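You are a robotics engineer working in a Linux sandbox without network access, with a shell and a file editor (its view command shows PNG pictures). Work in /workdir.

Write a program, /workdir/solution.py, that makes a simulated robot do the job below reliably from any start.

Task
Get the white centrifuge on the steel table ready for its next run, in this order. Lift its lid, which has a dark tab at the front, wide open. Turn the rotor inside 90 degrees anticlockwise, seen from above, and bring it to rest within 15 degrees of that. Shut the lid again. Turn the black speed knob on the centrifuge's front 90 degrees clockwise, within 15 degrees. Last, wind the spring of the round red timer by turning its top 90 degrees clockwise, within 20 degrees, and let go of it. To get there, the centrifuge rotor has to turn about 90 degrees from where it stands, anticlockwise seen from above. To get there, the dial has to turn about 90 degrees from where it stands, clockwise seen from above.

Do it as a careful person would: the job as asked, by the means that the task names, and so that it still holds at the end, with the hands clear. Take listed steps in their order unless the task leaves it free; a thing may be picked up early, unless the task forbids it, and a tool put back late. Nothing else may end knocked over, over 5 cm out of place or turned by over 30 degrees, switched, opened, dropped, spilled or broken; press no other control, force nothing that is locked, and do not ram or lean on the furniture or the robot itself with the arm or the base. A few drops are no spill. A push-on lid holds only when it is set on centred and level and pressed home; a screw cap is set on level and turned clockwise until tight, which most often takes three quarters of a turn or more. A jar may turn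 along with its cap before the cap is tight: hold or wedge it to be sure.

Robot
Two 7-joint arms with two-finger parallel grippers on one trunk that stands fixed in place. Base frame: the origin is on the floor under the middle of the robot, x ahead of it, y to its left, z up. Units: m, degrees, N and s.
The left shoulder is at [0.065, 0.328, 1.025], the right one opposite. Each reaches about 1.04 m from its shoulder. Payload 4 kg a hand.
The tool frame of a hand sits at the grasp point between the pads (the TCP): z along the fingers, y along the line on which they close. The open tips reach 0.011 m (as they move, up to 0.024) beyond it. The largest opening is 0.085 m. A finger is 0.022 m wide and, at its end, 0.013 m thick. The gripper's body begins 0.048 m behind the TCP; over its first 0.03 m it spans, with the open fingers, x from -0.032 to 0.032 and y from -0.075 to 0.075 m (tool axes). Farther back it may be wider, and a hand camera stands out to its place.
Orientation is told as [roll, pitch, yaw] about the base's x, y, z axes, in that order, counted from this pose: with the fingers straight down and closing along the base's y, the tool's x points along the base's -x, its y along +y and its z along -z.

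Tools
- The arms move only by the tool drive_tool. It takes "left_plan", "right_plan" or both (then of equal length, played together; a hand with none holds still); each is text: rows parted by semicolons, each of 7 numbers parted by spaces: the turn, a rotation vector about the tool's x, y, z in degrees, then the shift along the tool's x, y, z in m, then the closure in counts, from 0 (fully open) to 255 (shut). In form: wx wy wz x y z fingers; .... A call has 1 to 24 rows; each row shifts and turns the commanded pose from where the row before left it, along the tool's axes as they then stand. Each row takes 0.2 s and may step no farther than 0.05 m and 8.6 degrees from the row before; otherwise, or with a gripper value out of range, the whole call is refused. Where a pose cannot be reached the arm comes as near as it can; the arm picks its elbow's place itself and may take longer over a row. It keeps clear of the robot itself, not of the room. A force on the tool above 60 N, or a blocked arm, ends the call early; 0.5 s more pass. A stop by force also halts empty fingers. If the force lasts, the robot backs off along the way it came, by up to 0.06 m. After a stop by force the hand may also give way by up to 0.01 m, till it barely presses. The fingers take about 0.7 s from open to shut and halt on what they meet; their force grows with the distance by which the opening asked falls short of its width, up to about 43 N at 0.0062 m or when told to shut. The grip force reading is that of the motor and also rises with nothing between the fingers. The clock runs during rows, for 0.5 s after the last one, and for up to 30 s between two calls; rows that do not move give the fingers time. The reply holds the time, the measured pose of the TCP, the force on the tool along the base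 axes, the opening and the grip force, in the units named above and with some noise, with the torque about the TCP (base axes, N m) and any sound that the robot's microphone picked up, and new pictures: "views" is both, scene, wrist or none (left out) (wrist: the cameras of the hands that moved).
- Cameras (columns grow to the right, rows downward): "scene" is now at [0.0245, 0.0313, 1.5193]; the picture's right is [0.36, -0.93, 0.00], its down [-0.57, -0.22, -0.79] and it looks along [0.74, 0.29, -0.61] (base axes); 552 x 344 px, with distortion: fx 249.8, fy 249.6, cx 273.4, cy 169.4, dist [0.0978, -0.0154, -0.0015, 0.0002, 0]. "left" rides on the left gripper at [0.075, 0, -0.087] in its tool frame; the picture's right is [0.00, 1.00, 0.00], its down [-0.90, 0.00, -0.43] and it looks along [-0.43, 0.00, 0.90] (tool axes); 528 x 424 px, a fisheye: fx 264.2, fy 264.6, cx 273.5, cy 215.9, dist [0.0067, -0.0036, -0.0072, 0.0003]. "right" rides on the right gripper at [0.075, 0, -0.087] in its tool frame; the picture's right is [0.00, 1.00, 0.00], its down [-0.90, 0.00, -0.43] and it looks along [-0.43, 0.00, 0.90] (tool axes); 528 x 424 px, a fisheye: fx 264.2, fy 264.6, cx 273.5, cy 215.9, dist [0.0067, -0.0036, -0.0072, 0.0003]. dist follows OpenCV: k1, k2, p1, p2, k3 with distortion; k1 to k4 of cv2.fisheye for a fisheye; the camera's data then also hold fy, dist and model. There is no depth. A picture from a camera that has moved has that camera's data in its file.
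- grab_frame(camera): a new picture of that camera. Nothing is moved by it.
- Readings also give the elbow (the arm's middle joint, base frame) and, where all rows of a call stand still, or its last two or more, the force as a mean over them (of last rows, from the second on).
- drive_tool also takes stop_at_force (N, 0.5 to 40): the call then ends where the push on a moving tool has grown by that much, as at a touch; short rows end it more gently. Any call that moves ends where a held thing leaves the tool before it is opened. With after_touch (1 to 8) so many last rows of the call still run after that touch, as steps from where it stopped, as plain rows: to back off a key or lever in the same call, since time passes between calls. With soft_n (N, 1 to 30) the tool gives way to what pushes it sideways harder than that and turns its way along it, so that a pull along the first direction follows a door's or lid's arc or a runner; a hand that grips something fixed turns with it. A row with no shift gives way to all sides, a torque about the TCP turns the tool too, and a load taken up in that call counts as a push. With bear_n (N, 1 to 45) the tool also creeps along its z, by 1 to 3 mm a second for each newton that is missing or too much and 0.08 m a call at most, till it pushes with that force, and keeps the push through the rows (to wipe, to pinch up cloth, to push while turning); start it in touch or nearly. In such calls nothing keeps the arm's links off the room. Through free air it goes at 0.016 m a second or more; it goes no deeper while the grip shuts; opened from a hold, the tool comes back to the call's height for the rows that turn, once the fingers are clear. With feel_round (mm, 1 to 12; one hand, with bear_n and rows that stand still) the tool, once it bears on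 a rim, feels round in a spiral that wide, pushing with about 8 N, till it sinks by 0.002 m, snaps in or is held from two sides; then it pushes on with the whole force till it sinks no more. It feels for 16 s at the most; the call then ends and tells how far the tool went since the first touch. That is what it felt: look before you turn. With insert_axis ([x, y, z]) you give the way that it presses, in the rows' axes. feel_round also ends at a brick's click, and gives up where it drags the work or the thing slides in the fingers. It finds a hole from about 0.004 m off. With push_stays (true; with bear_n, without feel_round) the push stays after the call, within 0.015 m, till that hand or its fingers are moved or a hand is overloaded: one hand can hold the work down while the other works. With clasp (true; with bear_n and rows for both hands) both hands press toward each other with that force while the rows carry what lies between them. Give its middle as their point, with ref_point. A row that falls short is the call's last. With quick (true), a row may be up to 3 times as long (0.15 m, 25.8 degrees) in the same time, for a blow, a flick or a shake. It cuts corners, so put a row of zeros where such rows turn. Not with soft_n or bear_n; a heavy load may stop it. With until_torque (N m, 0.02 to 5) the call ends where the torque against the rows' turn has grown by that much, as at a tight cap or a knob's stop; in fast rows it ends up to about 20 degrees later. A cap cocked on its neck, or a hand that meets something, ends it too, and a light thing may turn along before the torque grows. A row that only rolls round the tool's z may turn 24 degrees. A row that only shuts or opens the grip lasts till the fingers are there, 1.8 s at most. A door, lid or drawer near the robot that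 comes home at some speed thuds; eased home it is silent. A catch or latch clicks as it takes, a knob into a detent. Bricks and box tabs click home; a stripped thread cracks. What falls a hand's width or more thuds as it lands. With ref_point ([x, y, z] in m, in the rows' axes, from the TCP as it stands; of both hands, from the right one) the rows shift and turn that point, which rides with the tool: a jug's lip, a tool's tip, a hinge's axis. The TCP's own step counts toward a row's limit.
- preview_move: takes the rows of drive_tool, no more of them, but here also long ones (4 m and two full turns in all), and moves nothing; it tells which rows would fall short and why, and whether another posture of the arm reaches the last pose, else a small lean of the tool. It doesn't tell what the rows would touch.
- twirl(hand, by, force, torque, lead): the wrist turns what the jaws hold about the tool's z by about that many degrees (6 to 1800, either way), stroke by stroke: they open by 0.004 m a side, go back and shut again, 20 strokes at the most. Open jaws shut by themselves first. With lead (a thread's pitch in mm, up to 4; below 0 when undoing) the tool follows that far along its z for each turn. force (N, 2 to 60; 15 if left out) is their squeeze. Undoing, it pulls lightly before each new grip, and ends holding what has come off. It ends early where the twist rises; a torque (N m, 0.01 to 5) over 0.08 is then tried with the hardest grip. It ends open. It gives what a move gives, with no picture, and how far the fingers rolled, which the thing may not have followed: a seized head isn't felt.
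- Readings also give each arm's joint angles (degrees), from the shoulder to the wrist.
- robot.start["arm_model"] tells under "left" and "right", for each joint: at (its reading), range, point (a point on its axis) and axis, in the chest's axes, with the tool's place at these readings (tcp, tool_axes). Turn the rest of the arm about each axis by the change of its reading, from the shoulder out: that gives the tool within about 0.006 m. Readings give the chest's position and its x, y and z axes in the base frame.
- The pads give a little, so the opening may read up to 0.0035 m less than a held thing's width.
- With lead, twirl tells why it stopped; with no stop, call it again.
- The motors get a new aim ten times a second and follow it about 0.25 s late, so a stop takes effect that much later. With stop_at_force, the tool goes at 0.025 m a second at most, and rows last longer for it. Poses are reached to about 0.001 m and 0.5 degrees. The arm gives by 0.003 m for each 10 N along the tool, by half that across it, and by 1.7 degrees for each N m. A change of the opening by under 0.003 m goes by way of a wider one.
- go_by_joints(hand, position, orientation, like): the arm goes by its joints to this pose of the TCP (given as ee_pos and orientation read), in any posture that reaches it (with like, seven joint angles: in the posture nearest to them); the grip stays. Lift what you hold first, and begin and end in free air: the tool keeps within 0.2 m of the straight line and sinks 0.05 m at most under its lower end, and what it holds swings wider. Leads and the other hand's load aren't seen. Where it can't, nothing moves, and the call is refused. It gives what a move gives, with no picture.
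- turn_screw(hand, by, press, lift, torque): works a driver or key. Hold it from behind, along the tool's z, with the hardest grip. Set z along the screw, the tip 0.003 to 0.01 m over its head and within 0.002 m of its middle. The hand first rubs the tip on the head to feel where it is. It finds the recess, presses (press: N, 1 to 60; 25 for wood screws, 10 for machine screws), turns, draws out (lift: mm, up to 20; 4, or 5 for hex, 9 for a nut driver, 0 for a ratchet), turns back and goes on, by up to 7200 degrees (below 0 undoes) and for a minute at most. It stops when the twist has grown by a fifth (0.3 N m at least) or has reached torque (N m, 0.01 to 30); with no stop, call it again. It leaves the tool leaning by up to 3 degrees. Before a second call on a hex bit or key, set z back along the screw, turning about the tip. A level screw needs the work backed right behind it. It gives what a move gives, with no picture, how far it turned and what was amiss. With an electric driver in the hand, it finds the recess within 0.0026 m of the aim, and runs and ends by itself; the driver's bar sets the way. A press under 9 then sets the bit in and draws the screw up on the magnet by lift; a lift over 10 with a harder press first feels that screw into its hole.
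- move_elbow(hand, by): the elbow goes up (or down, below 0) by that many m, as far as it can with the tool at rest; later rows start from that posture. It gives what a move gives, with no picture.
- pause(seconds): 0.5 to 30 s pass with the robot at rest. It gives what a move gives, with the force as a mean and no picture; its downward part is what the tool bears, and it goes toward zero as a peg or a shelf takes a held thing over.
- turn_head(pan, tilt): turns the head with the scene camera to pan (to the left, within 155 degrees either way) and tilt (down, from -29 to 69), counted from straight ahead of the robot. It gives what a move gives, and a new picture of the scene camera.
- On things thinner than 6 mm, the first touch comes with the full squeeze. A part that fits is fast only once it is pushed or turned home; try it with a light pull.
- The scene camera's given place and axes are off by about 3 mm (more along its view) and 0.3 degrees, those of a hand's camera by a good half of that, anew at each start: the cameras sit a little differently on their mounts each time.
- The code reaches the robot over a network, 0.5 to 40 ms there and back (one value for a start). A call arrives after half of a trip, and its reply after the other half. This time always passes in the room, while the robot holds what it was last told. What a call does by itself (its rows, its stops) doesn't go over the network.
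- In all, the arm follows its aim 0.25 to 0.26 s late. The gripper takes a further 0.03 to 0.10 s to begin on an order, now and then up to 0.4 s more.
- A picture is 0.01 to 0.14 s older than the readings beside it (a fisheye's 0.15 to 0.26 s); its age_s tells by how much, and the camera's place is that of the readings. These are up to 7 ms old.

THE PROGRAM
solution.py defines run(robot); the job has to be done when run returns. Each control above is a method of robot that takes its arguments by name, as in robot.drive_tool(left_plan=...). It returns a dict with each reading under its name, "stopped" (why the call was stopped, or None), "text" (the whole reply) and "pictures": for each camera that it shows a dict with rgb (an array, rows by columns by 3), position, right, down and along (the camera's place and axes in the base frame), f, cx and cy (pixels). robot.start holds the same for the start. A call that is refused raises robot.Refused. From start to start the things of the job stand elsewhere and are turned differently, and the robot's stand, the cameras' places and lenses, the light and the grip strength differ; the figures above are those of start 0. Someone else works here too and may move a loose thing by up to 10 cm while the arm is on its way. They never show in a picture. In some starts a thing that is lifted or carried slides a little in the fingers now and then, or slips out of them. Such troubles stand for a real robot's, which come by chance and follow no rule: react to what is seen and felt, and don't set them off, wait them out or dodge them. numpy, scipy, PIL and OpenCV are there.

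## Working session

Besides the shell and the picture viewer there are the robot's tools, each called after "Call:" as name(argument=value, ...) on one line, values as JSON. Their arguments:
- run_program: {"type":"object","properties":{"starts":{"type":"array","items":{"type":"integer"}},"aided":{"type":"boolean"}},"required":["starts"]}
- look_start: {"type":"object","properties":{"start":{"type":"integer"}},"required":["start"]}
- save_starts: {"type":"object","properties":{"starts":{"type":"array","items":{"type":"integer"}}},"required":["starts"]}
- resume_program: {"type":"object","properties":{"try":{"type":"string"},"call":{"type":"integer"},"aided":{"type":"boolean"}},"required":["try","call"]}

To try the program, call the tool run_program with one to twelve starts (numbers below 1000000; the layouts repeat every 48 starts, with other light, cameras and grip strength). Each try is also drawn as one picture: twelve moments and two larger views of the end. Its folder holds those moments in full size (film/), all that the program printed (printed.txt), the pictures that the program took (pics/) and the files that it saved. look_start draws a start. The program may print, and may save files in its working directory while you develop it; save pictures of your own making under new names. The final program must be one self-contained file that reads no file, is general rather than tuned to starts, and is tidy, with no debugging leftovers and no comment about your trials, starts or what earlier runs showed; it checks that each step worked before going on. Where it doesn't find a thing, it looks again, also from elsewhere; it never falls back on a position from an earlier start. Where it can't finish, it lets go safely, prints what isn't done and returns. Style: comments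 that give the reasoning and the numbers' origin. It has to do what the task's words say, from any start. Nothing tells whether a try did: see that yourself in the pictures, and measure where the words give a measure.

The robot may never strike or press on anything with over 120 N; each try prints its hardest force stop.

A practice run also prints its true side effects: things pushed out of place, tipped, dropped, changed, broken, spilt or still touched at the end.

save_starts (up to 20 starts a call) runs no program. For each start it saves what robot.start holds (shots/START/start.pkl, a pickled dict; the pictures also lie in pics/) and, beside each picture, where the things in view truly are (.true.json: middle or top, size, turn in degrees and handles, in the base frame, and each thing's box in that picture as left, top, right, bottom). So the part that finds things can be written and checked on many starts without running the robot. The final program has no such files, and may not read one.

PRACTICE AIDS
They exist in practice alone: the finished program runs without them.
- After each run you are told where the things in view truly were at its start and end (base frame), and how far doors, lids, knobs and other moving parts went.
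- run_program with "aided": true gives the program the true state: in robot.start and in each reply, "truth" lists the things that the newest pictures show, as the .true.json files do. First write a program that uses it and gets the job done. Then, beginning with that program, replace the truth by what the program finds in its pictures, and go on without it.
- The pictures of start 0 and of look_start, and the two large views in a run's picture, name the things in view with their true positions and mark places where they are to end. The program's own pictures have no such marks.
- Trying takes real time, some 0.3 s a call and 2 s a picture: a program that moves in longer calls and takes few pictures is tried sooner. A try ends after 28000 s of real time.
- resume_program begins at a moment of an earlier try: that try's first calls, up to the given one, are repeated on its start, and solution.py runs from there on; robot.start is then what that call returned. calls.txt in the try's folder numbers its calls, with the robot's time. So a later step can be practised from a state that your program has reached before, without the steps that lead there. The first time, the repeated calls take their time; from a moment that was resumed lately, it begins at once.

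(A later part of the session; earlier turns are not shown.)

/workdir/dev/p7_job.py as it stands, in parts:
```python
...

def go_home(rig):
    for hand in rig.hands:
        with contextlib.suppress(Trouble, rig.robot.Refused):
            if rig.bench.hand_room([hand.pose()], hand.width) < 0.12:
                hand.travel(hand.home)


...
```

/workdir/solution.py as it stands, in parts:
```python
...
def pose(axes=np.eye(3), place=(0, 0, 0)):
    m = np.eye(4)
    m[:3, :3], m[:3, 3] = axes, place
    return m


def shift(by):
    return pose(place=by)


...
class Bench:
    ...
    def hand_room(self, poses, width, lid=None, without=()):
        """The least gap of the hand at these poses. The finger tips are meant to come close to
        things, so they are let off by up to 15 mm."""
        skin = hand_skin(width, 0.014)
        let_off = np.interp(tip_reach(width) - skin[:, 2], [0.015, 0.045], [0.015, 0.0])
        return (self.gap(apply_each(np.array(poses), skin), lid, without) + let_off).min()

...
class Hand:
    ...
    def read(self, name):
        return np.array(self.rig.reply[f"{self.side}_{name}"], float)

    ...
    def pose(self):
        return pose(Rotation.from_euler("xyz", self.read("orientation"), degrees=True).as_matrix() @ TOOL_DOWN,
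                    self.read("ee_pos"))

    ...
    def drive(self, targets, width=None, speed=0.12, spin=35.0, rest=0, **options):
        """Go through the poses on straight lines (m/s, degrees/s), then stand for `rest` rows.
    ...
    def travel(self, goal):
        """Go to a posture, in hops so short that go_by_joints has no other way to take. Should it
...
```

Call:
run_program(starts=[36,37,38,39,40,41,42,43,44,45,46,47])

```text
start 36: the program ran to its end; ended at 292 s after 167 calls; force stops 0; side effects: none; picture: runs/046_start36/film.png
truly, at the start (base frame, m): centrifuge lid middle [0.45, 0.649, 1.076], turned to -0.0 degrees (shut 0.0, open 100.0); centrifuge speed knob middle [0.48, 0.501, 0.932], turned to 0.0 degrees (shut 0.0, open 270.0); dial middle [0.365, 0.452, 0.948], turned to 0.0 degrees (shut 0.0, open 355.0); centrifuge middle [0.45, 0.652, 0.98], turned 0.0 degrees; lab timer middle [0.365, 0.452, 0.917], turned 178.0 degrees; centrifuge plug middle [0.35, 0.988, 1.1], turned 0.0 degrees; centrifuge cord middle [0.376, 0.92, 0.943]
truly, at the end (base frame, m): centrifuge lid middle [0.45, 0.649, 1.076], turned to -0.0 degrees (shut 0.0, open 100.0); centrifuge speed knob middle [0.48, 0.501, 0.932], turned to 90.4 degrees (shut 0.0, open 270.0); dial middle [0.369, 0.454, 0.948], turned to 82.7 degrees (shut 0.0, open 355.0); centrifuge middle [0.45, 0.652, 0.98], turned 0.0 degrees; lab timer middle [0.369, 0.454, 0.917], turned 169.0 degrees; centrifuge plug middle [0.35, 0.988, 1.1], turned 0.0 degrees; centrifuge cord middle [0.376, 0.92, 0.943]; centrifuge power button middle [0.534, 0.507, 0.926], slid to -0.0 (shut 0.0, open 0.002)
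truly, parts that move: centrifuge lid turns from 0 (shut) to 100 (open) degrees: -0 at the start, -0 to 100 on the way, -0 at the end; centrifuge speed knob turns from 0 (shut) to 270 (open) degrees: 0 at the start, 0 to 90.4 on the way, 90.4 at the end; dial turns from 0 (shut) to 355 (open) degrees: 0 at the start, 0 to 85.8 on the way, 82.7 at the end; centrifuge power button slides from 0 (shut) to 2 (open) mm: -0 at the start, -0 to -0 on the way, -0 at the end; centrifuge rotor turns from 0 (shut) to 180 (open) degrees: 0 at the start, 0 to 91.8 on the way, 91.8 at the end
Done: rotor 92 degrees anticlockwise, speed knob 90 and timer 95 degrees clockwise, lid shut.

start 37: the program ran to its end; ended at 306 s after 170 calls; force stops 0; side effects: none; picture: runs/046_start37/film.png
truly, at the start (base frame, m): centrifuge lid middle [0.599, -0.45, 1.076], turned to -0.0 degrees (shut 0.0, open 100.0); centrifuge speed knob middle [0.451, -0.48, 0.932], turned to 0.0 degrees (shut 0.0, open 270.0); dial middle [0.4, -0.745, 0.948], turned to 0.0 degrees (shut 0.0, open 355.0); lab timer middle [0.4, -0.745, 0.917], turned 152.0 degrees; centrifuge power button middle [0.457, -0.534, 0.926], slid to -0.0 (shut 0.0, open 0.002)
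truly, at the end (base frame, m): centrifuge lid middle [0.599, -0.45, 1.076], turned to -0.0 degrees (shut 0.0, open 100.0); centrifuge speed knob middle [0.451, -0.48, 0.932], turned to 90.3 degrees (shut 0.0, open 270.0); dial middle [0.402, -0.753, 0.948], turned to 89.8 degrees (shut 0.0, open 355.0); lab timer middle [0.402, -0.753, 0.917], turned 149.0 degrees; centrifuge power button middle [0.457, -0.534, 0.926], slid to -0.0 (shut 0.0, open 0.002)
truly, parts that move: centrifuge lid turns from 0 (shut) to 100 (open) degrees: -0 at the start, -0 to 100 on the way, -0 at the end; centrifuge speed knob turns from 0 (shut) to 270 (open) degrees: 0 at the start, 0 to 90.3 on the way, 90.3 at the end; dial turns from 0 (shut) to 355 (open) degrees: 0 at the start, 0 to 92.2 on the way, 89.8 at the end; centrifuge power button slides from 0 (shut) to 2 (open) mm: -0 at the start, -0 to -0 on the way, -0 at the end; centrifuge rotor turns from 0 (shut) to 180 (open) degrees: 0 at the start, 0 to 90 on the way, 90 at the end; lab balance tare button slides from 0 (shut) to 2 (open) mm: -0 at the start, -0 to -0 on the way, -0 at the end; lab balance side door slides from 0 (shut) to 108 (open) mm: 0 at the start, 0 to 0 on the way, 0 at the end
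Done: rotor 90 degrees anticlockwise, speed knob 89 and timer 94 degrees clockwise, lid shut.

start 38: the program ran to its end; ended at 301 s after 172 calls; force stops 0; side effects: none; picture: runs/046_start38/film.png
truly, at the start (base frame, m): centrifuge lid middle [0.699, 0.3, 1.076], turned to -0.0 degrees (shut 0.0, open 100.0); centrifuge speed knob middle [0.551, 0.27, 0.932], turned to 0.0 degrees (shut 0.0, open 270.0); dial middle [0.499, -0.312, 0.948], turned to 0.0 degrees (shut 0.0, open 355.0); waste bottle middle [0.5, -0.47, 0.988], turned -90.0 degrees; lab timer middle [0.499, -0.312, 0.917], turned 80.0 degrees; lab balance tare button middle [0.601, -0.31, 0.961], slid to -0.0 (shut 0.0, open 0.002); centrifuge power button middle [0.557, 0.216, 0.926], slid to -0.0 (shut 0.0, open 0.002); lab balance side door middle [0.72, -0.351, 1.092], slid to 0.0 (shut 0.0, open 0.108); centrifuge middle [0.702, 0.3, 0.98], turned -90.0 degrees; stirrer plate heat dial middle [0.563, -0.605, 0.95], turned to 270.0 degrees (shut 270.0, open 0.0); balance pan middle [0.721, -0.25, 0.993], turned -90.0 degrees; stirrer plate stir dial middle [0.563, -0.695, 0.95], turned to 0.0 degrees (shut 0.0, open 180.0)
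truly, at the end (base frame, m): centrifuge lid middle [0.699, 0.3, 1.076], turned to -0.0 degrees (shut 0.0, open 100.0); centrifuge speed knob middle [0.551, 0.27, 0.932], turned to 89.4 degrees (shut 0.0, open 270.0); dial middle [0.499, -0.317, 0.948], turned to 89.6 degrees (shut 0.0, open 355.0); centrifuge power button middle [0.557, 0.216, 0.926], slid to -0.0 (shut 0.0, open 0.002); centrifuge middle [0.702, 0.3, 0.98], turned -90.0 degrees; bottle cap middle [0.5, -0.47, 1.069], turned -90.0 degrees; waste bottle middle [0.5, -0.47, 0.988], turned -90.0 degrees; stirrer plate heat dial middle [0.563, -0.605, 0.95], turned to 270.0 degrees (shut 270.0, open 0.0)
truly, parts that move: centrifuge lid turns from 0 (shut) to 100 (open) degrees: -0 at the start, -0 to 100 on the way, -0 at the end; centrifuge speed knob turns from 0 (shut) to 270 (open) degrees: 0 at the start, 0 to 89.4 on the way, 89.4 at the end; dial turns from 0 (shut) to 355 (open) degrees: 0 at the start, 0 to 92.3 on the way, 89.6 at the end; lab balance tare button slides from 0 (shut) to 2 (open) mm: -0 at the start, -0 to -0 on the way, -0 at the end; centrifuge power button slides from 0 (shut) to 2 (open) mm: -0 at the start, -0 to -0 on the way, -0 at the end; lab balance side door slides from 0 (shut) to 108 (open) mm: 0 at the start, 0 to 0 on the way, 0 at the end; stirrer plate heat dial turns from 270 (shut) to 0 (open) degrees: 270 at the start, 270 to 270 on the way, 270 at the end; stirrer plate stir dial turns from 0 (shut) to 180 (open) degrees: 0 at the start, 0 to 0 on the way, 0 at the end
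Done: rotor 89 degrees anticlockwise, speed knob 88 and timer 94 degrees clockwise, lid shut.

start 39: the program ran to its end; ended at 346 s after 172 calls; force stops 0; side effects: none; picture: runs/046_start39/film.png
truly, at the start (base frame, m): centrifuge lid middle [0.636, 0.141, 1.076], turned to -0.0 degrees (shut 0.0, open 100.0); centrifuge speed knob middle [0.552, 0.015, 0.932], turned to 0.0 degrees (shut 0.0, open 270.0); dial middle [0.757, -0.083, 0.948], turned to 0.0 degrees (shut 0.0, open 355.0); centrifuge middle [0.638, 0.143, 0.98], turned -45.0 degrees; centrifuge power button middle [0.594, -0.019, 0.926], slid to -0.0 (shut 0.0, open 0.002); centrifuge plug middle [0.805, 0.451, 1.1], turned -45.0 degrees; centrifuge cord middle [0.775, 0.385, 0.943]
truly, at the end (base frame, m): centrifuge lid middle [0.636, 0.141, 1.076], turned to -0.0 degrees (shut 0.0, open 100.0); centrifuge speed knob middle [0.552, 0.015, 0.932], turned to 90.2 degrees (shut 0.0, open 270.0); dial middle [0.76, -0.081, 0.948], turned to 88.6 degrees (shut 0.0, open 355.0); centrifuge power button middle [0.594, -0.019, 0.926], slid to -0.0 (shut 0.0, open 0.002)
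truly, parts that move: centrifuge lid turns from 0 (shut) to 100 (open) degrees: -0 at the start, -0 to 100 on the way, -0 at the end; centrifuge speed knob turns from 0 (shut) to 270 (open) degrees: 0 at the start, 0 to 90.2 on the way, 90.2 at the end; dial turns from 0 (shut) to 355 (open) degrees: 0 at the start, 0 to 91 on the way, 88.6 at the end; centrifuge power button slides from 0 (shut) to 2 (open) mm: -0 at the start, -0 to -0 on the way, -0 at the end; lab balance side door slides from 0 (shut) to 108 (open) mm: 0 at the start, 0 to 0 on the way, 0 at the end; centrifuge rotor turns from 0 (shut) to 180 (open) degrees: 0 at the start, 0 to 90.6 on the way, 90.6 at the end; lab balance tare button slides from 0 (shut) to 2 (open) mm: -0 at the start, -0 to -0 on the way, -0 at the end
Done: rotor 91 degrees anticlockwise, speed knob 90 and timer 94 degrees clockwise, lid shut.

start 40: the program ran to its end; ended at 287 s after 165 calls; force stops 0; side effects: none; picture: runs/046_start40/film.png
truly, at the start (base frame, m): centrifuge lid middle [0.45, 0.599, 1.076], turned to -0.0 degrees (shut 0.0, open 100.0); centrifuge speed knob middle [0.48, 0.451, 0.932], turned to 0.0 degrees (shut 0.0, open 270.0); dial middle [0.65, 0.449, 0.948], turned to 0.0 degrees (shut 0.0, open 355.0); centrifuge middle [0.45, 0.602, 0.98], turned 0.0 degrees; centrifuge plug middle [0.35, 0.938, 1.1], turned 0.0 degrees; centrifuge cord middle [0.376, 0.87, 0.943]
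truly, at the end (base frame, m): centrifuge lid middle [0.45, 0.599, 1.076], turned to -0.0 degrees (shut 0.0, open 100.0); centrifuge speed knob middle [0.48, 0.451, 0.932], turned to 89.7 degrees (shut 0.0, open 270.0); dial middle [0.655, 0.452, 0.948], turned to 89.2 degrees (shut 0.0, open 355.0); centrifuge middle [0.45, 0.602, 0.98], turned 0.0 degrees; centrifuge plug middle [0.35, 0.938, 1.1], turned 0.0 degrees; centrifuge cord middle [0.376, 0.87, 0.943]
truly, parts that move: centrifuge lid turns from 0 (shut) to 100 (open) degrees: -0 at the start, -0 to 100 on the way, -0 at the end; centrifuge speed knob turns from 0 (shut) to 270 (open) degrees: 0 at the start, 0 to 89.7 on the way, 89.7 at the end; dial turns from 0 (shut) to 355 (open) degrees: 0 at the start, 0 to 91.5 on the way, 89.2 at the end; centrifuge power button slides from 0 (shut) to 2 (open) mm: -0 at the start, -0 to -0 on the way, -0 at the end; centrifuge rotor turns from 0 (shut) to 180 (open) degrees: 0 at the start, -0.1 to 89.6 on the way, 89.6 at the end; lab balance tare button slides from 0 (shut) to 2 (open) mm: -0 at the start, -0 to -0 on the way, -0 at the end
Done: rotor 90 degrees anticlockwise, speed knob 91 and timer 92 degrees clockwise, lid shut.

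start 41: the program ran to its end; ended at 339 s after 180 calls; force stops 0; side effects: none; picture: runs/046_start41/film.png
truly, at the start (base frame, m): centrifuge lid middle [0.671, 0.176, 1.076], turned to -0.0 degrees (shut 0.0, open 100.0); centrifuge speed knob middle [0.587, 0.05, 0.932], turned to 0.0 degrees (shut 0.0, open 270.0); dial middle [0.68, -0.173, 0.948], turned to 0.0 degrees (shut 0.0, open 355.0); centrifuge middle [0.673, 0.178, 0.98], turned -45.0 degrees; lab timer middle [0.68, -0.173, 0.917], turned -123.0 degrees
truly, at the end (base frame, m): centrifuge lid middle [0.671, 0.176, 1.076], turned to -0.0 degrees (shut 0.0, open 100.0); centrifuge speed knob middle [0.587, 0.05, 0.932], turned to 90.2 degrees (shut 0.0, open 270.0); dial middle [0.683, -0.178, 0.948], turned to 89.9 degrees (shut 0.0, open 355.0); centrifuge middle [0.673, 0.178, 0.98], turned -45.0 degrees
truly, parts that move: centrifuge lid turns from 0 (shut) to 100 (open) degrees: -0 at the start, -0 to 100 on the way, -0 at the end; centrifuge speed knob turns from 0 (shut) to 270 (open) degrees: 0 at the start, 0 to 90.2 on the way, 90.2 at the end; dial turns from 0 (shut) to 355 (open) degrees: 0 at the start, 0 to 91.1 on the way, 89.9 at the end; centrifuge power button slides from 0 (shut) to 2 (open) mm: -0 at the start, -0 to -0 on the way, -0 at the end; centrifuge rotor turns from 0 (shut) to 180 (open) degrees: -0 at the start, -0 to 90.4 on the way, 90.4 at the end
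Done: rotor 91 degrees anticlockwise, speed knob 90 and timer 93 degrees clockwise, lid shut.

start 42: the program ran to its end; ended at 327 s after 173 calls; force stops 0; side effects: none; picture: runs/046_start42/film.png
truly, at the start (base frame, m): centrifuge lid middle [0.671, 0.176, 1.076], turned to -0.0 degrees (shut 0.0, open 100.0); centrifuge speed knob middle [0.587, 0.05, 0.932], turned to 0.0 degrees (shut 0.0, open 270.0); dial middle [0.687, -0.197, 0.948], turned to 0.0 degrees (shut 0.0, open 355.0); centrifuge middle [0.673, 0.178, 0.98], turned -45.0 degrees; lab timer middle [0.687, -0.197, 0.917], turned -137.0 degrees
truly, at the end (base frame, m): centrifuge lid middle [0.671, 0.176, 1.076], turned to -0.0 degrees (shut 0.0, open 100.0); centrifuge speed knob middle [0.587, 0.05, 0.932], turned to 89.7 degrees (shut 0.0, open 270.0); dial middle [0.688, -0.195, 0.948], turned to 88.5 degrees (shut 0.0, open 355.0); centrifuge middle [0.673, 0.178, 0.98], turned -45.0 degrees
truly, parts that move: centrifuge lid turns from 0 (shut) to 100 (open) degrees: -0 at the start, -0 to 100 on the way, -0 at the end; centrifuge speed knob turns from 0 (shut) to 270 (open) degrees: 0 at the start, 0 to 89.7 on the way, 89.7 at the end; dial turns from 0 (shut) to 355 (open) degrees: 0 at the start, 0 to 89.8 on the way, 88.5 at the end; centrifuge power button slides from 0 (shut) to 2 (open) mm: -0 at the start, -0 to -0 on the way, -0 at the end; centrifuge rotor turns from 0 (shut) to 180 (open) degrees: -0 at the start, -0 to 90.5 on the way, 90.5 at the end
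Done: rotor 91 degrees anticlockwise, speed knob 90 and timer 91 degrees clockwise, lid shut.

start 43: the program ran to its end; ended at 318 s after 178 calls; force stops 0; side effects: none; picture: runs/046_start43/film.png
truly, at the start (base frame, m): centrifuge lid middle [0.649, 0.15, 1.076], turned to -0.0 degrees (shut 0.0, open 100.0); centrifuge speed knob middle [0.501, 0.12, 0.932], turned to 0.0 degrees (shut 0.0, open 270.0); dial middle [0.625, -0.18, 0.948], turned to 0.0 degrees (shut 0.0, open 355.0); lab balance tare button middle [0.551, -0.46, 0.961], slid to -0.0 (shut 0.0, open 0.002); bottle cap middle [0.45, -0.62, 1.069], turned -90.0 degrees; balance pan middle [0.671, -0.4, 0.993], turned -90.0 degrees; waste bottle middle [0.45, -0.62, 0.988], turned -90.0 degrees; lab balance side door middle [0.67, -0.501, 1.092], slid to 0.0 (shut 0.0, open 0.108); centrifuge power button middle [0.507, 0.066, 0.926], slid to -0.0 (shut 0.0, open 0.002); lab timer middle [0.625, -0.18, 0.917], turned 124.0 degrees; centrifuge middle [0.652, 0.15, 0.98], turned -90.0 degrees
truly, at the end (base frame, m): centrifuge lid middle [0.649, 0.15, 1.076], turned to -0.0 degrees (shut 0.0, open 100.0); centrifuge speed knob middle [0.501, 0.12, 0.932], turned to 89.8 degrees (shut 0.0, open 270.0); dial middle [0.628, -0.18, 0.948], turned to 86.1 degrees (shut 0.0, open 355.0); bottle cap middle [0.45, -0.62, 1.069], turned -90.0 degrees; waste bottle middle [0.45, -0.62, 0.988], turned -90.0 degrees; centrifuge power button middle [0.507, 0.066, 0.926], slid to -0.0 (shut 0.0, open 0.002); centrifuge middle [0.652, 0.15, 0.98], turned -90.0 degrees; stirrer plate heat dial middle [0.513, -0.755, 0.95], turned to 270.0 degrees (shut 270.0, open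 0.0)
truly, parts that move: centrifuge lid turns from 0 (shut) to 100 (open) degrees: -0 at the start, -0 to 100 on the way, -0 at the end; centrifuge speed knob turns from 0 (shut) to 270 (open) degrees: 0 at the start, 0 to 89.8 on the way, 89.8 at the end; dial turns from 0 (shut) to 355 (open) degrees: 0 at the start, 0 to 87.8 on the way, 86.1 at the end; lab balance tare button slides from 0 (shut) to 2 (open) mm: -0 at the start, -0 to -0 on the way, -0 at the end; lab balance side door slides from 0 (shut) to 108 (open) mm: 0 at the start, 0 to 0 on the way, 0 at the end; centrifuge power button slides from 0 (shut) to 2 (open) mm: -0 at the start, -0 to -0 on the way, -0 at the end; centrifuge rotor turns from 0 (shut) to 180 (open) degrees: 0 at the start, 0 to 90.8 on the way, 90.8 at the end; stirrer plate heat dial turns from 270 (shut) to 0 (open) degrees: 270 at the start, 270 to 270 on the way, 270 at the end
Done: rotor 90 degrees anticlockwise, speed knob 90 and timer 94 degrees clockwise, lid shut.

start 44: the program ran to its end; ended at 380 s after 197 calls; force stops 0; side effects: none; picture: runs/046_start44/film.png
truly, at the start (base frame, m): centrifuge lid middle [0.549, -0.35, 1.076], turned to -0.0 degrees (shut 0.0, open 100.0); centrifuge speed knob middle [0.401, -0.38, 0.932], turned to 0.0 degrees (shut 0.0, open 270.0); dial middle [0.492, -0.591, 0.948], turned to 0.0 degrees (shut 0.0, open 355.0); centrifuge power button middle [0.407, -0.434, 0.926], slid to -0.0 (shut 0.0, open 0.002); centrifuge middle [0.552, -0.35, 0.98], turned -90.0 degrees; lab timer middle [0.492, -0.591, 0.917], turned -71.0 degrees
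truly, at the end (base frame, m): centrifuge lid middle [0.549, -0.35, 1.076], turned to -0.0 degrees (shut 0.0, open 100.0); centrifuge speed knob middle [0.401, -0.38, 0.932], turned to 90.6 degrees (shut 0.0, open 270.0); dial middle [0.495, -0.592, 0.948], turned to 88.5 degrees (shut 0.0, open 355.0); centrifuge power button middle [0.407, -0.434, 0.926], slid to -0.0 (shut 0.0, open 0.002); centrifuge middle [0.552, -0.35, 0.98], turned -90.0 degrees; lab timer middle [0.495, -0.592, 0.917], turned -73.0 degrees
truly, parts that move: centrifuge lid turns from 0 (shut) to 100 (open) degrees: -0 at the start, -0 to 100 on the way, -0 at the end; centrifuge speed knob turns from 0 (shut) to 270 (open) degrees: 0 at the start, 0 to 90.6 on the way, 90.6 at the end; dial turns from 0 (shut) to 355 (open) degrees: 0 at the start, 0 to 91 on the way, 88.5 at the end; centrifuge power button slides from 0 (shut) to 2 (open) mm: -0 at the start, -0 to -0 on the way, -0 at the end; centrifuge rotor turns from 0 (shut) to 180 (open) degrees: -0 at the start, -0 to 89.7 on the way, 89.7 at the end; lab balance tare button slides from 0 (shut) to 2 (open) mm: -0 at the start, -0 to -0 on the way, -0 at the end; lab balance side door slides from 0 (shut) to 108 (open) mm: 0 at the start, 0 to 0 on the way, 0 at the end
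Done: rotor 90 degrees anticlockwise, speed knob 89 and timer 94 degrees clockwise, lid shut.

start 45: the program ran to its end; ended at 327 s after 179 calls; force stops 0; side effects: none; picture: runs/046_start45/film.png
truly, at the start (base frame, m): centrifuge lid middle [0.599, -0.4, 1.076], turned to -0.0 degrees (shut 0.0, open 100.0); centrifuge speed knob middle [0.451, -0.43, 0.932], turned to 0.0 degrees (shut 0.0, open 270.0); dial middle [0.583, -0.636, 0.948], turned to 0.0 degrees (shut 0.0, open 355.0); centrifuge power button middle [0.457, -0.484, 0.926], slid to -0.0 (shut 0.0, open 0.002); centrifuge middle [0.602, -0.4, 0.98], turned -90.0 degrees; lab timer middle [0.583, -0.636, 0.917], turned 9.0 degrees
truly, at the end (base frame, m): centrifuge lid middle [0.599, -0.4, 1.076], turned to -0.0 degrees (shut 0.0, open 100.0); centrifuge speed knob middle [0.451, -0.43, 0.932], turned to 89.3 degrees (shut 0.0, open 270.0); dial middle [0.585, -0.639, 0.948], turned to 89.7 degrees (shut 0.0, open 355.0); centrifuge power button middle [0.457, -0.484, 0.926], slid to -0.0 (shut 0.0, open 0.002); centrifuge middle [0.602, -0.4, 0.98], turned -90.0 degrees; lab timer middle [0.585, -0.639, 0.917], turned 8.0 degrees
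truly, parts that move: centrifuge lid turns from 0 (shut) to 100 (open) degrees: -0 at the start, -0 to 100 on the way, -0 at the end; centrifuge speed knob turns from 0 (shut) to 270 (open) degrees: 0 at the start, 0 to 89.5 on the way, 89.3 at the end; dial turns from 0 (shut) to 355 (open) degrees: 0 at the start, 0 to 91.5 on the way, 89.7 at the end; centrifuge power button slides from 0 (shut) to 2 (open) mm: -0 at the start, -0 to -0 on the way, -0 at the end; centrifuge rotor turns from 0 (shut) to 180 (open) degrees: -0 at the start, -0 to 90.8 on the way, 90.8 at the end; lab balance side door slides from 0 (shut) to 108 (open) mm: 0 at the start, 0 to 0 on the way, 0 at the end
Done: rotor 91 degrees anticlockwise, speed knob 90 and timer 94 degrees clockwise, lid shut.

start 46: the program ran to its end; ended at 352 s after 185 calls; force stops 0; side effects: none; picture: runs/046_start46/film.png
truly, at the start (base frame, m): centrifuge lid middle [0.671, 0.106, 1.076], turned to -0.0 degrees (shut 0.0, open 100.0); centrifuge speed knob middle [0.587, -0.021, 0.932], turned to 0.0 degrees (shut 0.0, open 270.0); dial middle [0.747, -0.249, 0.948], turned to 0.0 degrees (shut 0.0, open 355.0); centrifuge middle [0.673, 0.107, 0.98], turned -45.0 degrees; lab timer middle [0.747, -0.249, 0.917], turned -107.0 degrees
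truly, at the end (base frame, m): centrifuge lid middle [0.671, 0.106, 1.076], turned to -0.0 degrees (shut 0.0, open 100.0); centrifuge speed knob middle [0.587, -0.021, 0.932], turned to 90.0 degrees (shut 0.0, open 270.0); dial middle [0.749, -0.247, 0.948], turned to 89.5 degrees (shut 0.0, open 355.0); centrifuge power button middle [0.63, -0.055, 0.926], slid to -0.0 (shut 0.0, open 0.002); lab timer middle [0.749, -0.247, 0.917], turned -112.0 degrees
truly, parts that move: centrifuge lid turns from 0 (shut) to 100 (open) degrees: -0 at the start, -0 to 100 on the way, -0 at the end; centrifuge speed knob turns from 0 (shut) to 270 (open) degrees: 0 at the start, 0 to 90.2 on the way, 90 at the end; dial turns from 0 (shut) to 355 (open) degrees: 0 at the start, 0 to 91.3 on the way, 89.5 at the end; centrifuge power button slides from 0 (shut) to 2 (open) mm: -0 at the start, -0 to -0 on the way, -0 at the end; lab balance side door slides from 0 (shut) to 108 (open) mm: 0 at the start, 0 to 0 on the way, 0 at the end; centrifuge rotor turns from 0 (shut) to 180 (open) degrees: -0 at the start, -0.1 to 90.3 on the way, 90.3 at the end; lab balance tare button slides from 0 (shut) to 2 (open) mm: -0 at the start, -0 to -0 on the way, -0 at the end
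Done: rotor 90 degrees anticlockwise, speed knob 89 and timer 93 degrees clockwise, lid shut.

start 47: the program ran to its end; ended at 296 s after 166 calls; force stops 0; side effects: none; picture: runs/046_start47/film.png
truly, at the start (base frame, m): centrifuge lid middle [0.45, 0.549, 1.076], turned to -0.0 degrees (shut 0.0, open 100.0); centrifuge speed knob middle [0.48, 0.401, 0.932], turned to 0.0 degrees (shut 0.0, open 270.0); dial middle [0.725, 0.577, 0.948], turned to 0.0 degrees (shut 0.0, open 355.0); centrifuge plug middle [0.35, 0.888, 1.1], turned 0.0 degrees; centrifuge cord middle [0.376, 0.82, 0.943]; centrifuge middle [0.45, 0.552, 0.98], turned 0.0 degrees
truly, at the end (base frame, m): centrifuge lid middle [0.45, 0.549, 1.076], turned to -0.0 degrees (shut 0.0, open 100.0); centrifuge speed knob middle [0.48, 0.401, 0.932], turned to 90.1 degrees (shut 0.0, open 270.0); dial middle [0.73, 0.571, 0.948], turned to 89.9 degrees (shut 0.0, open 355.0); centrifuge plug middle [0.35, 0.888, 1.1], turned 0.0 degrees; centrifuge cord middle [0.376, 0.82, 0.943]; centrifuge middle [0.45, 0.552, 0.98], turned 0.0 degrees
truly, parts that move: centrifuge lid turns from 0 (shut) to 100 (open) degrees: -0 at the start, -0 to 100 on the way, -0 at the end; centrifuge speed knob turns from 0 (shut) to 270 (open) degrees: 0 at the start, 0 to 90.1 on the way, 90.1 at the end; dial turns from 0 (shut) to 355 (open) degrees: 0 at the start, 0 to 91.8 on the way, 89.9 at the end; centrifuge power button slides from 0 (shut) to 2 (open) mm: -0 at the start, -0 to -0 on the way, -0 at the end; centrifuge rotor turns from 0 (shut) to 180 (open) degrees: 0 at the start, 0 to 90.4 on the way, 90.4 at the end; lab balance side door slides from 0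 (shut) to 108 (open) mm: 0 at the start, 0 to 0 on the way, 0 at the end
Done: rotor 91 degrees anticlockwise, speed knob 91 and timer 94 degrees clockwise, lid shut.
```

View /workdir/runs/046_start36/film.png

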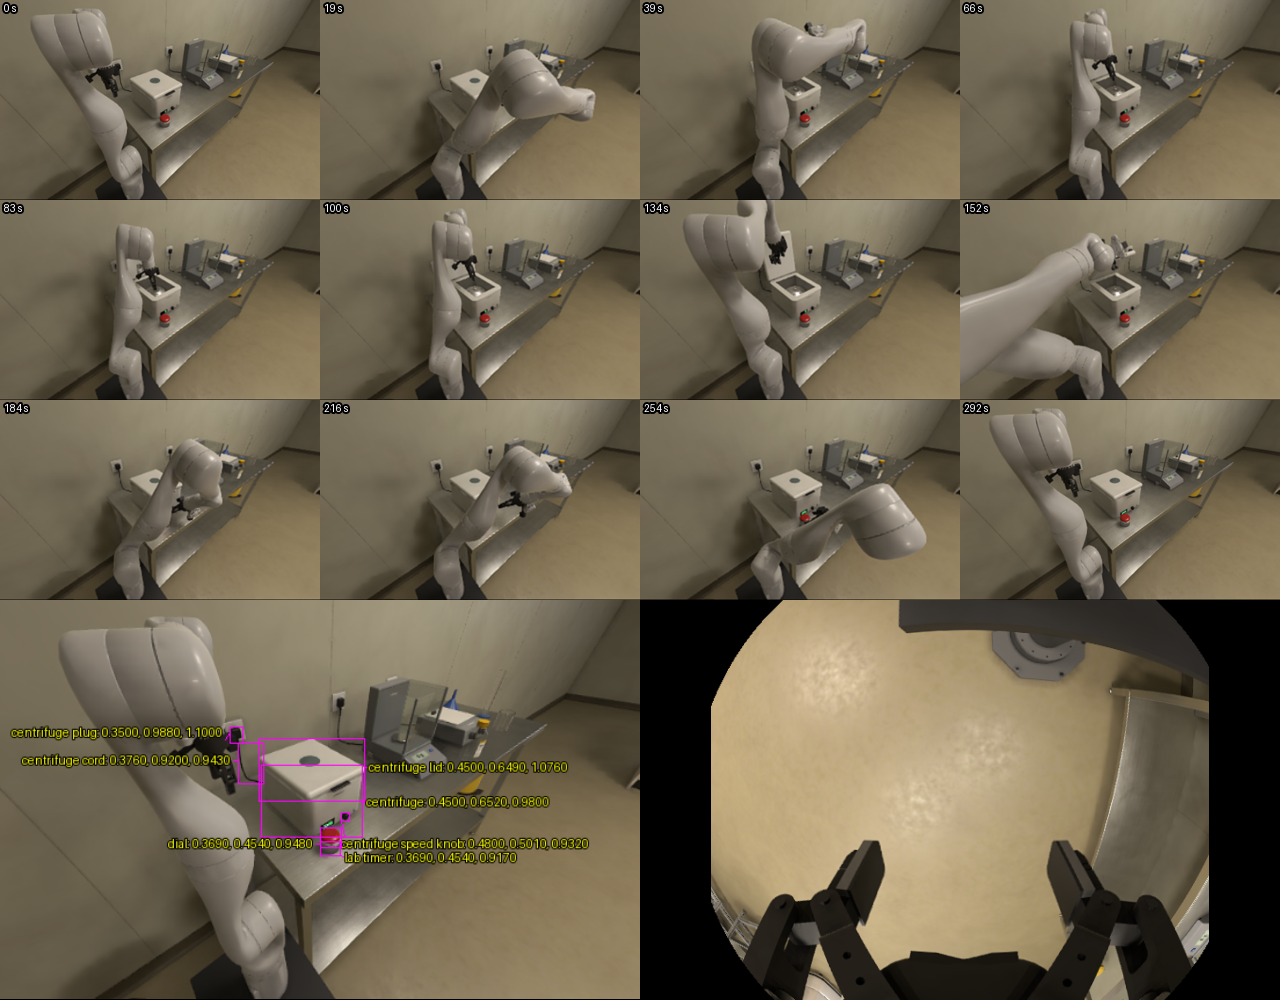

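View /workdir/runs/046_start44/film.png

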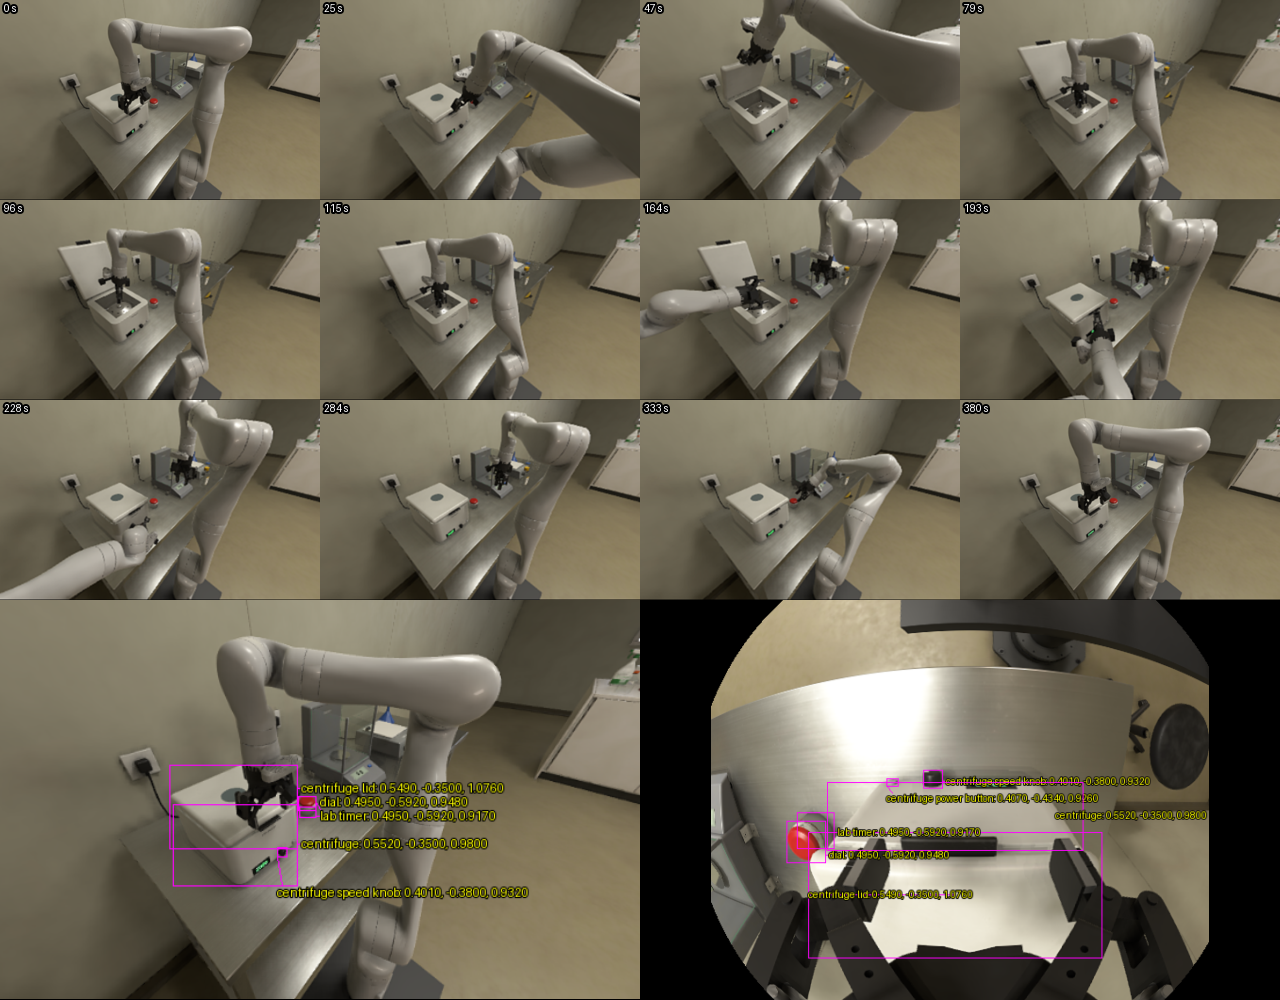

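```bash
cd /workdir; md5sum solution.py runs/046_start36/solution.py; cat runs/046_*/printed.txt | sort | uniq -c | cut -c1-120; cut -d' ' -f4 runs/046_start44/calls.txt | uniq -c | awk '{printf "%s×%s ",$1,$2}'; echo; ls runs/046_start44; grep -il thud runs/046_*/*.txt; grep -n '#' solution.py | grep -v -- '-----' | cut -c1-150 | wc -l
```

```text
9e08884510be43b5c58eb41d7268f05f  solution.py
9e08884510be43b5c58eb41d7268f05f  runs/046_start36/solution.py
      1 Done: rotor 89 degrees anticlockwise, speed knob 88 and timer 94 degrees clockwise, lid shut.
      1 Done: rotor 90 degrees anticlockwise, speed knob 89 and timer 93 degrees clockwise, lid shut.
      2 Done: rotor 90 degrees anticlockwise, speed knob 89 and timer 94 degrees clockwise, lid shut.
      1 Done: rotor 90 degrees anticlockwise, speed knob 90 and timer 94 degrees clockwise, lid shut.
      1 Done: rotor 90 degrees anticlockwise, speed knob 91 and timer 92 degrees clockwise, lid shut.
      1 Done: rotor 91 degrees anticlockwise, speed knob 90 and timer 91 degrees clockwise, lid shut.
      1 Done: rotor 91 degrees anticlockwise, speed knob 90 and timer 93 degrees clockwise, lid shut.
      2 Done: rotor 91 degrees anticlockwise, speed knob 90 and timer 94 degrees clockwise, lid shut.
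      1 Done: rotor 91 degrees anticlockwise, speed knob 91 and timer 94 degrees clockwise, lid shut.
      1 Done: rotor 92 degrees anticlockwise, speed knob 90 and timer 95 degrees clockwise, lid shut.
6×go_by_joints 1×preview_move 2×drive_tool 1×pause 1×grab_frame 13×drive_tool 1×pause 1×grab_frame 2×go_by_joints 1×preview_move 2×drive_tool 1×pause 1×grab_frame 7×drive_tool 1×pause 1×grab_frame 7×drive_tool 1×pause 1×grab_frame 7×drive_tool 1×pause 1×grab_frame 7×drive_tool 1×pause 1×grab_frame 10×go_by_joints 1×preview_move 2×drive_tool 1×pause 2×grab_frame 7×drive_tool 1×pause 1×grab_frame 4×go_by_joints 1×preview_move 2×drive_tool 1×pause 1×grab_frame 7×drive_tool 1×pause 1×grab_frame 7×drive_tool 1×pause 1×grab_frame 7×drive_tool 1×pause 1×grab_frame 14×go_by_joints 1×preview_move 2×drive_tool 1×pause 1×grab_frame 8×drive_tool 1×pause 1×grab_frame 8×drive_tool 1×pause 1×grab_frame 8×drive_tool 1×pause 1×grab_frame 8×drive_tool 1×pause 1×grab_frame 8×go_by_joints 
calls.txt
film
film.png
pics
printed.txt
solution.py
70
```

```bash
cd /workdir; cp solution.py dev/solution_046.py; cd dev; python3 - <<'E'
def sub(f,a,b):
    s=open(f).read();assert s.count(a)==1,(f,a,s.count(a));open(f,'w').write(s.replace(a,b))
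sub('p7_job.py','''def go_home(rig):
    for hand in rig.hands:
        with contextlib.suppress(Trouble, rig.robot.Refused):
            if rig.bench.hand_room([hand.pose()], hand.width) < 0.12:
                hand.travel(hand.home)
''','''def clear_hands(rig):
    """A hand within a hand's width of anything goes back to where it began, and up from there if the
    centrifuge stands just under that place."""
    def close(hand):
        return rig.bench.hand_room([hand.pose()], hand.width) < 0.12

    for hand in rig.hands:
        with contextlib.suppress(Trouble, rig.robot.Refused):
            if close(hand) and hand.travel(hand.home) and close(hand):
                hand.drive(shift(0.1 * Z) @ hand.aim)
''')
sub('p7_job.py','        go_home(rig)','        clear_hands(rig)')
E
cat p[0-9]*_*.py > ../solution.py; python3 lint.py ../solution.py; diff solution_046.py ../solution.py; md5sum ../solution.py
```

```text
unused def run 1413
unused arg lean cost
unused arg side cost
unused arg lean cost
1398c1398,1403
< def go_home(rig):
---
> def clear_hands(rig):
>     """A hand within a hand's width of anything goes back to where it began, and up from there if the
>     centrifuge stands just under that place."""
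>     def close(hand):
>         return rig.bench.hand_room([hand.pose()], hand.width) < 0.12
> 
1401,1402c1406,1407
<             if rig.bench.hand_room([hand.pose()], hand.width) < 0.12:
<                 hand.travel(hand.home)
---
>             if close(hand) and hand.travel(hand.home) and close(hand):
>                 hand.drive(shift(0.1 * Z) @ hand.aim)
1431c1436
<         go_home(rig)
---
>         clear_hands(rig)
bd65b3fe550ec4309867c537628609bd  ../solution.py
```

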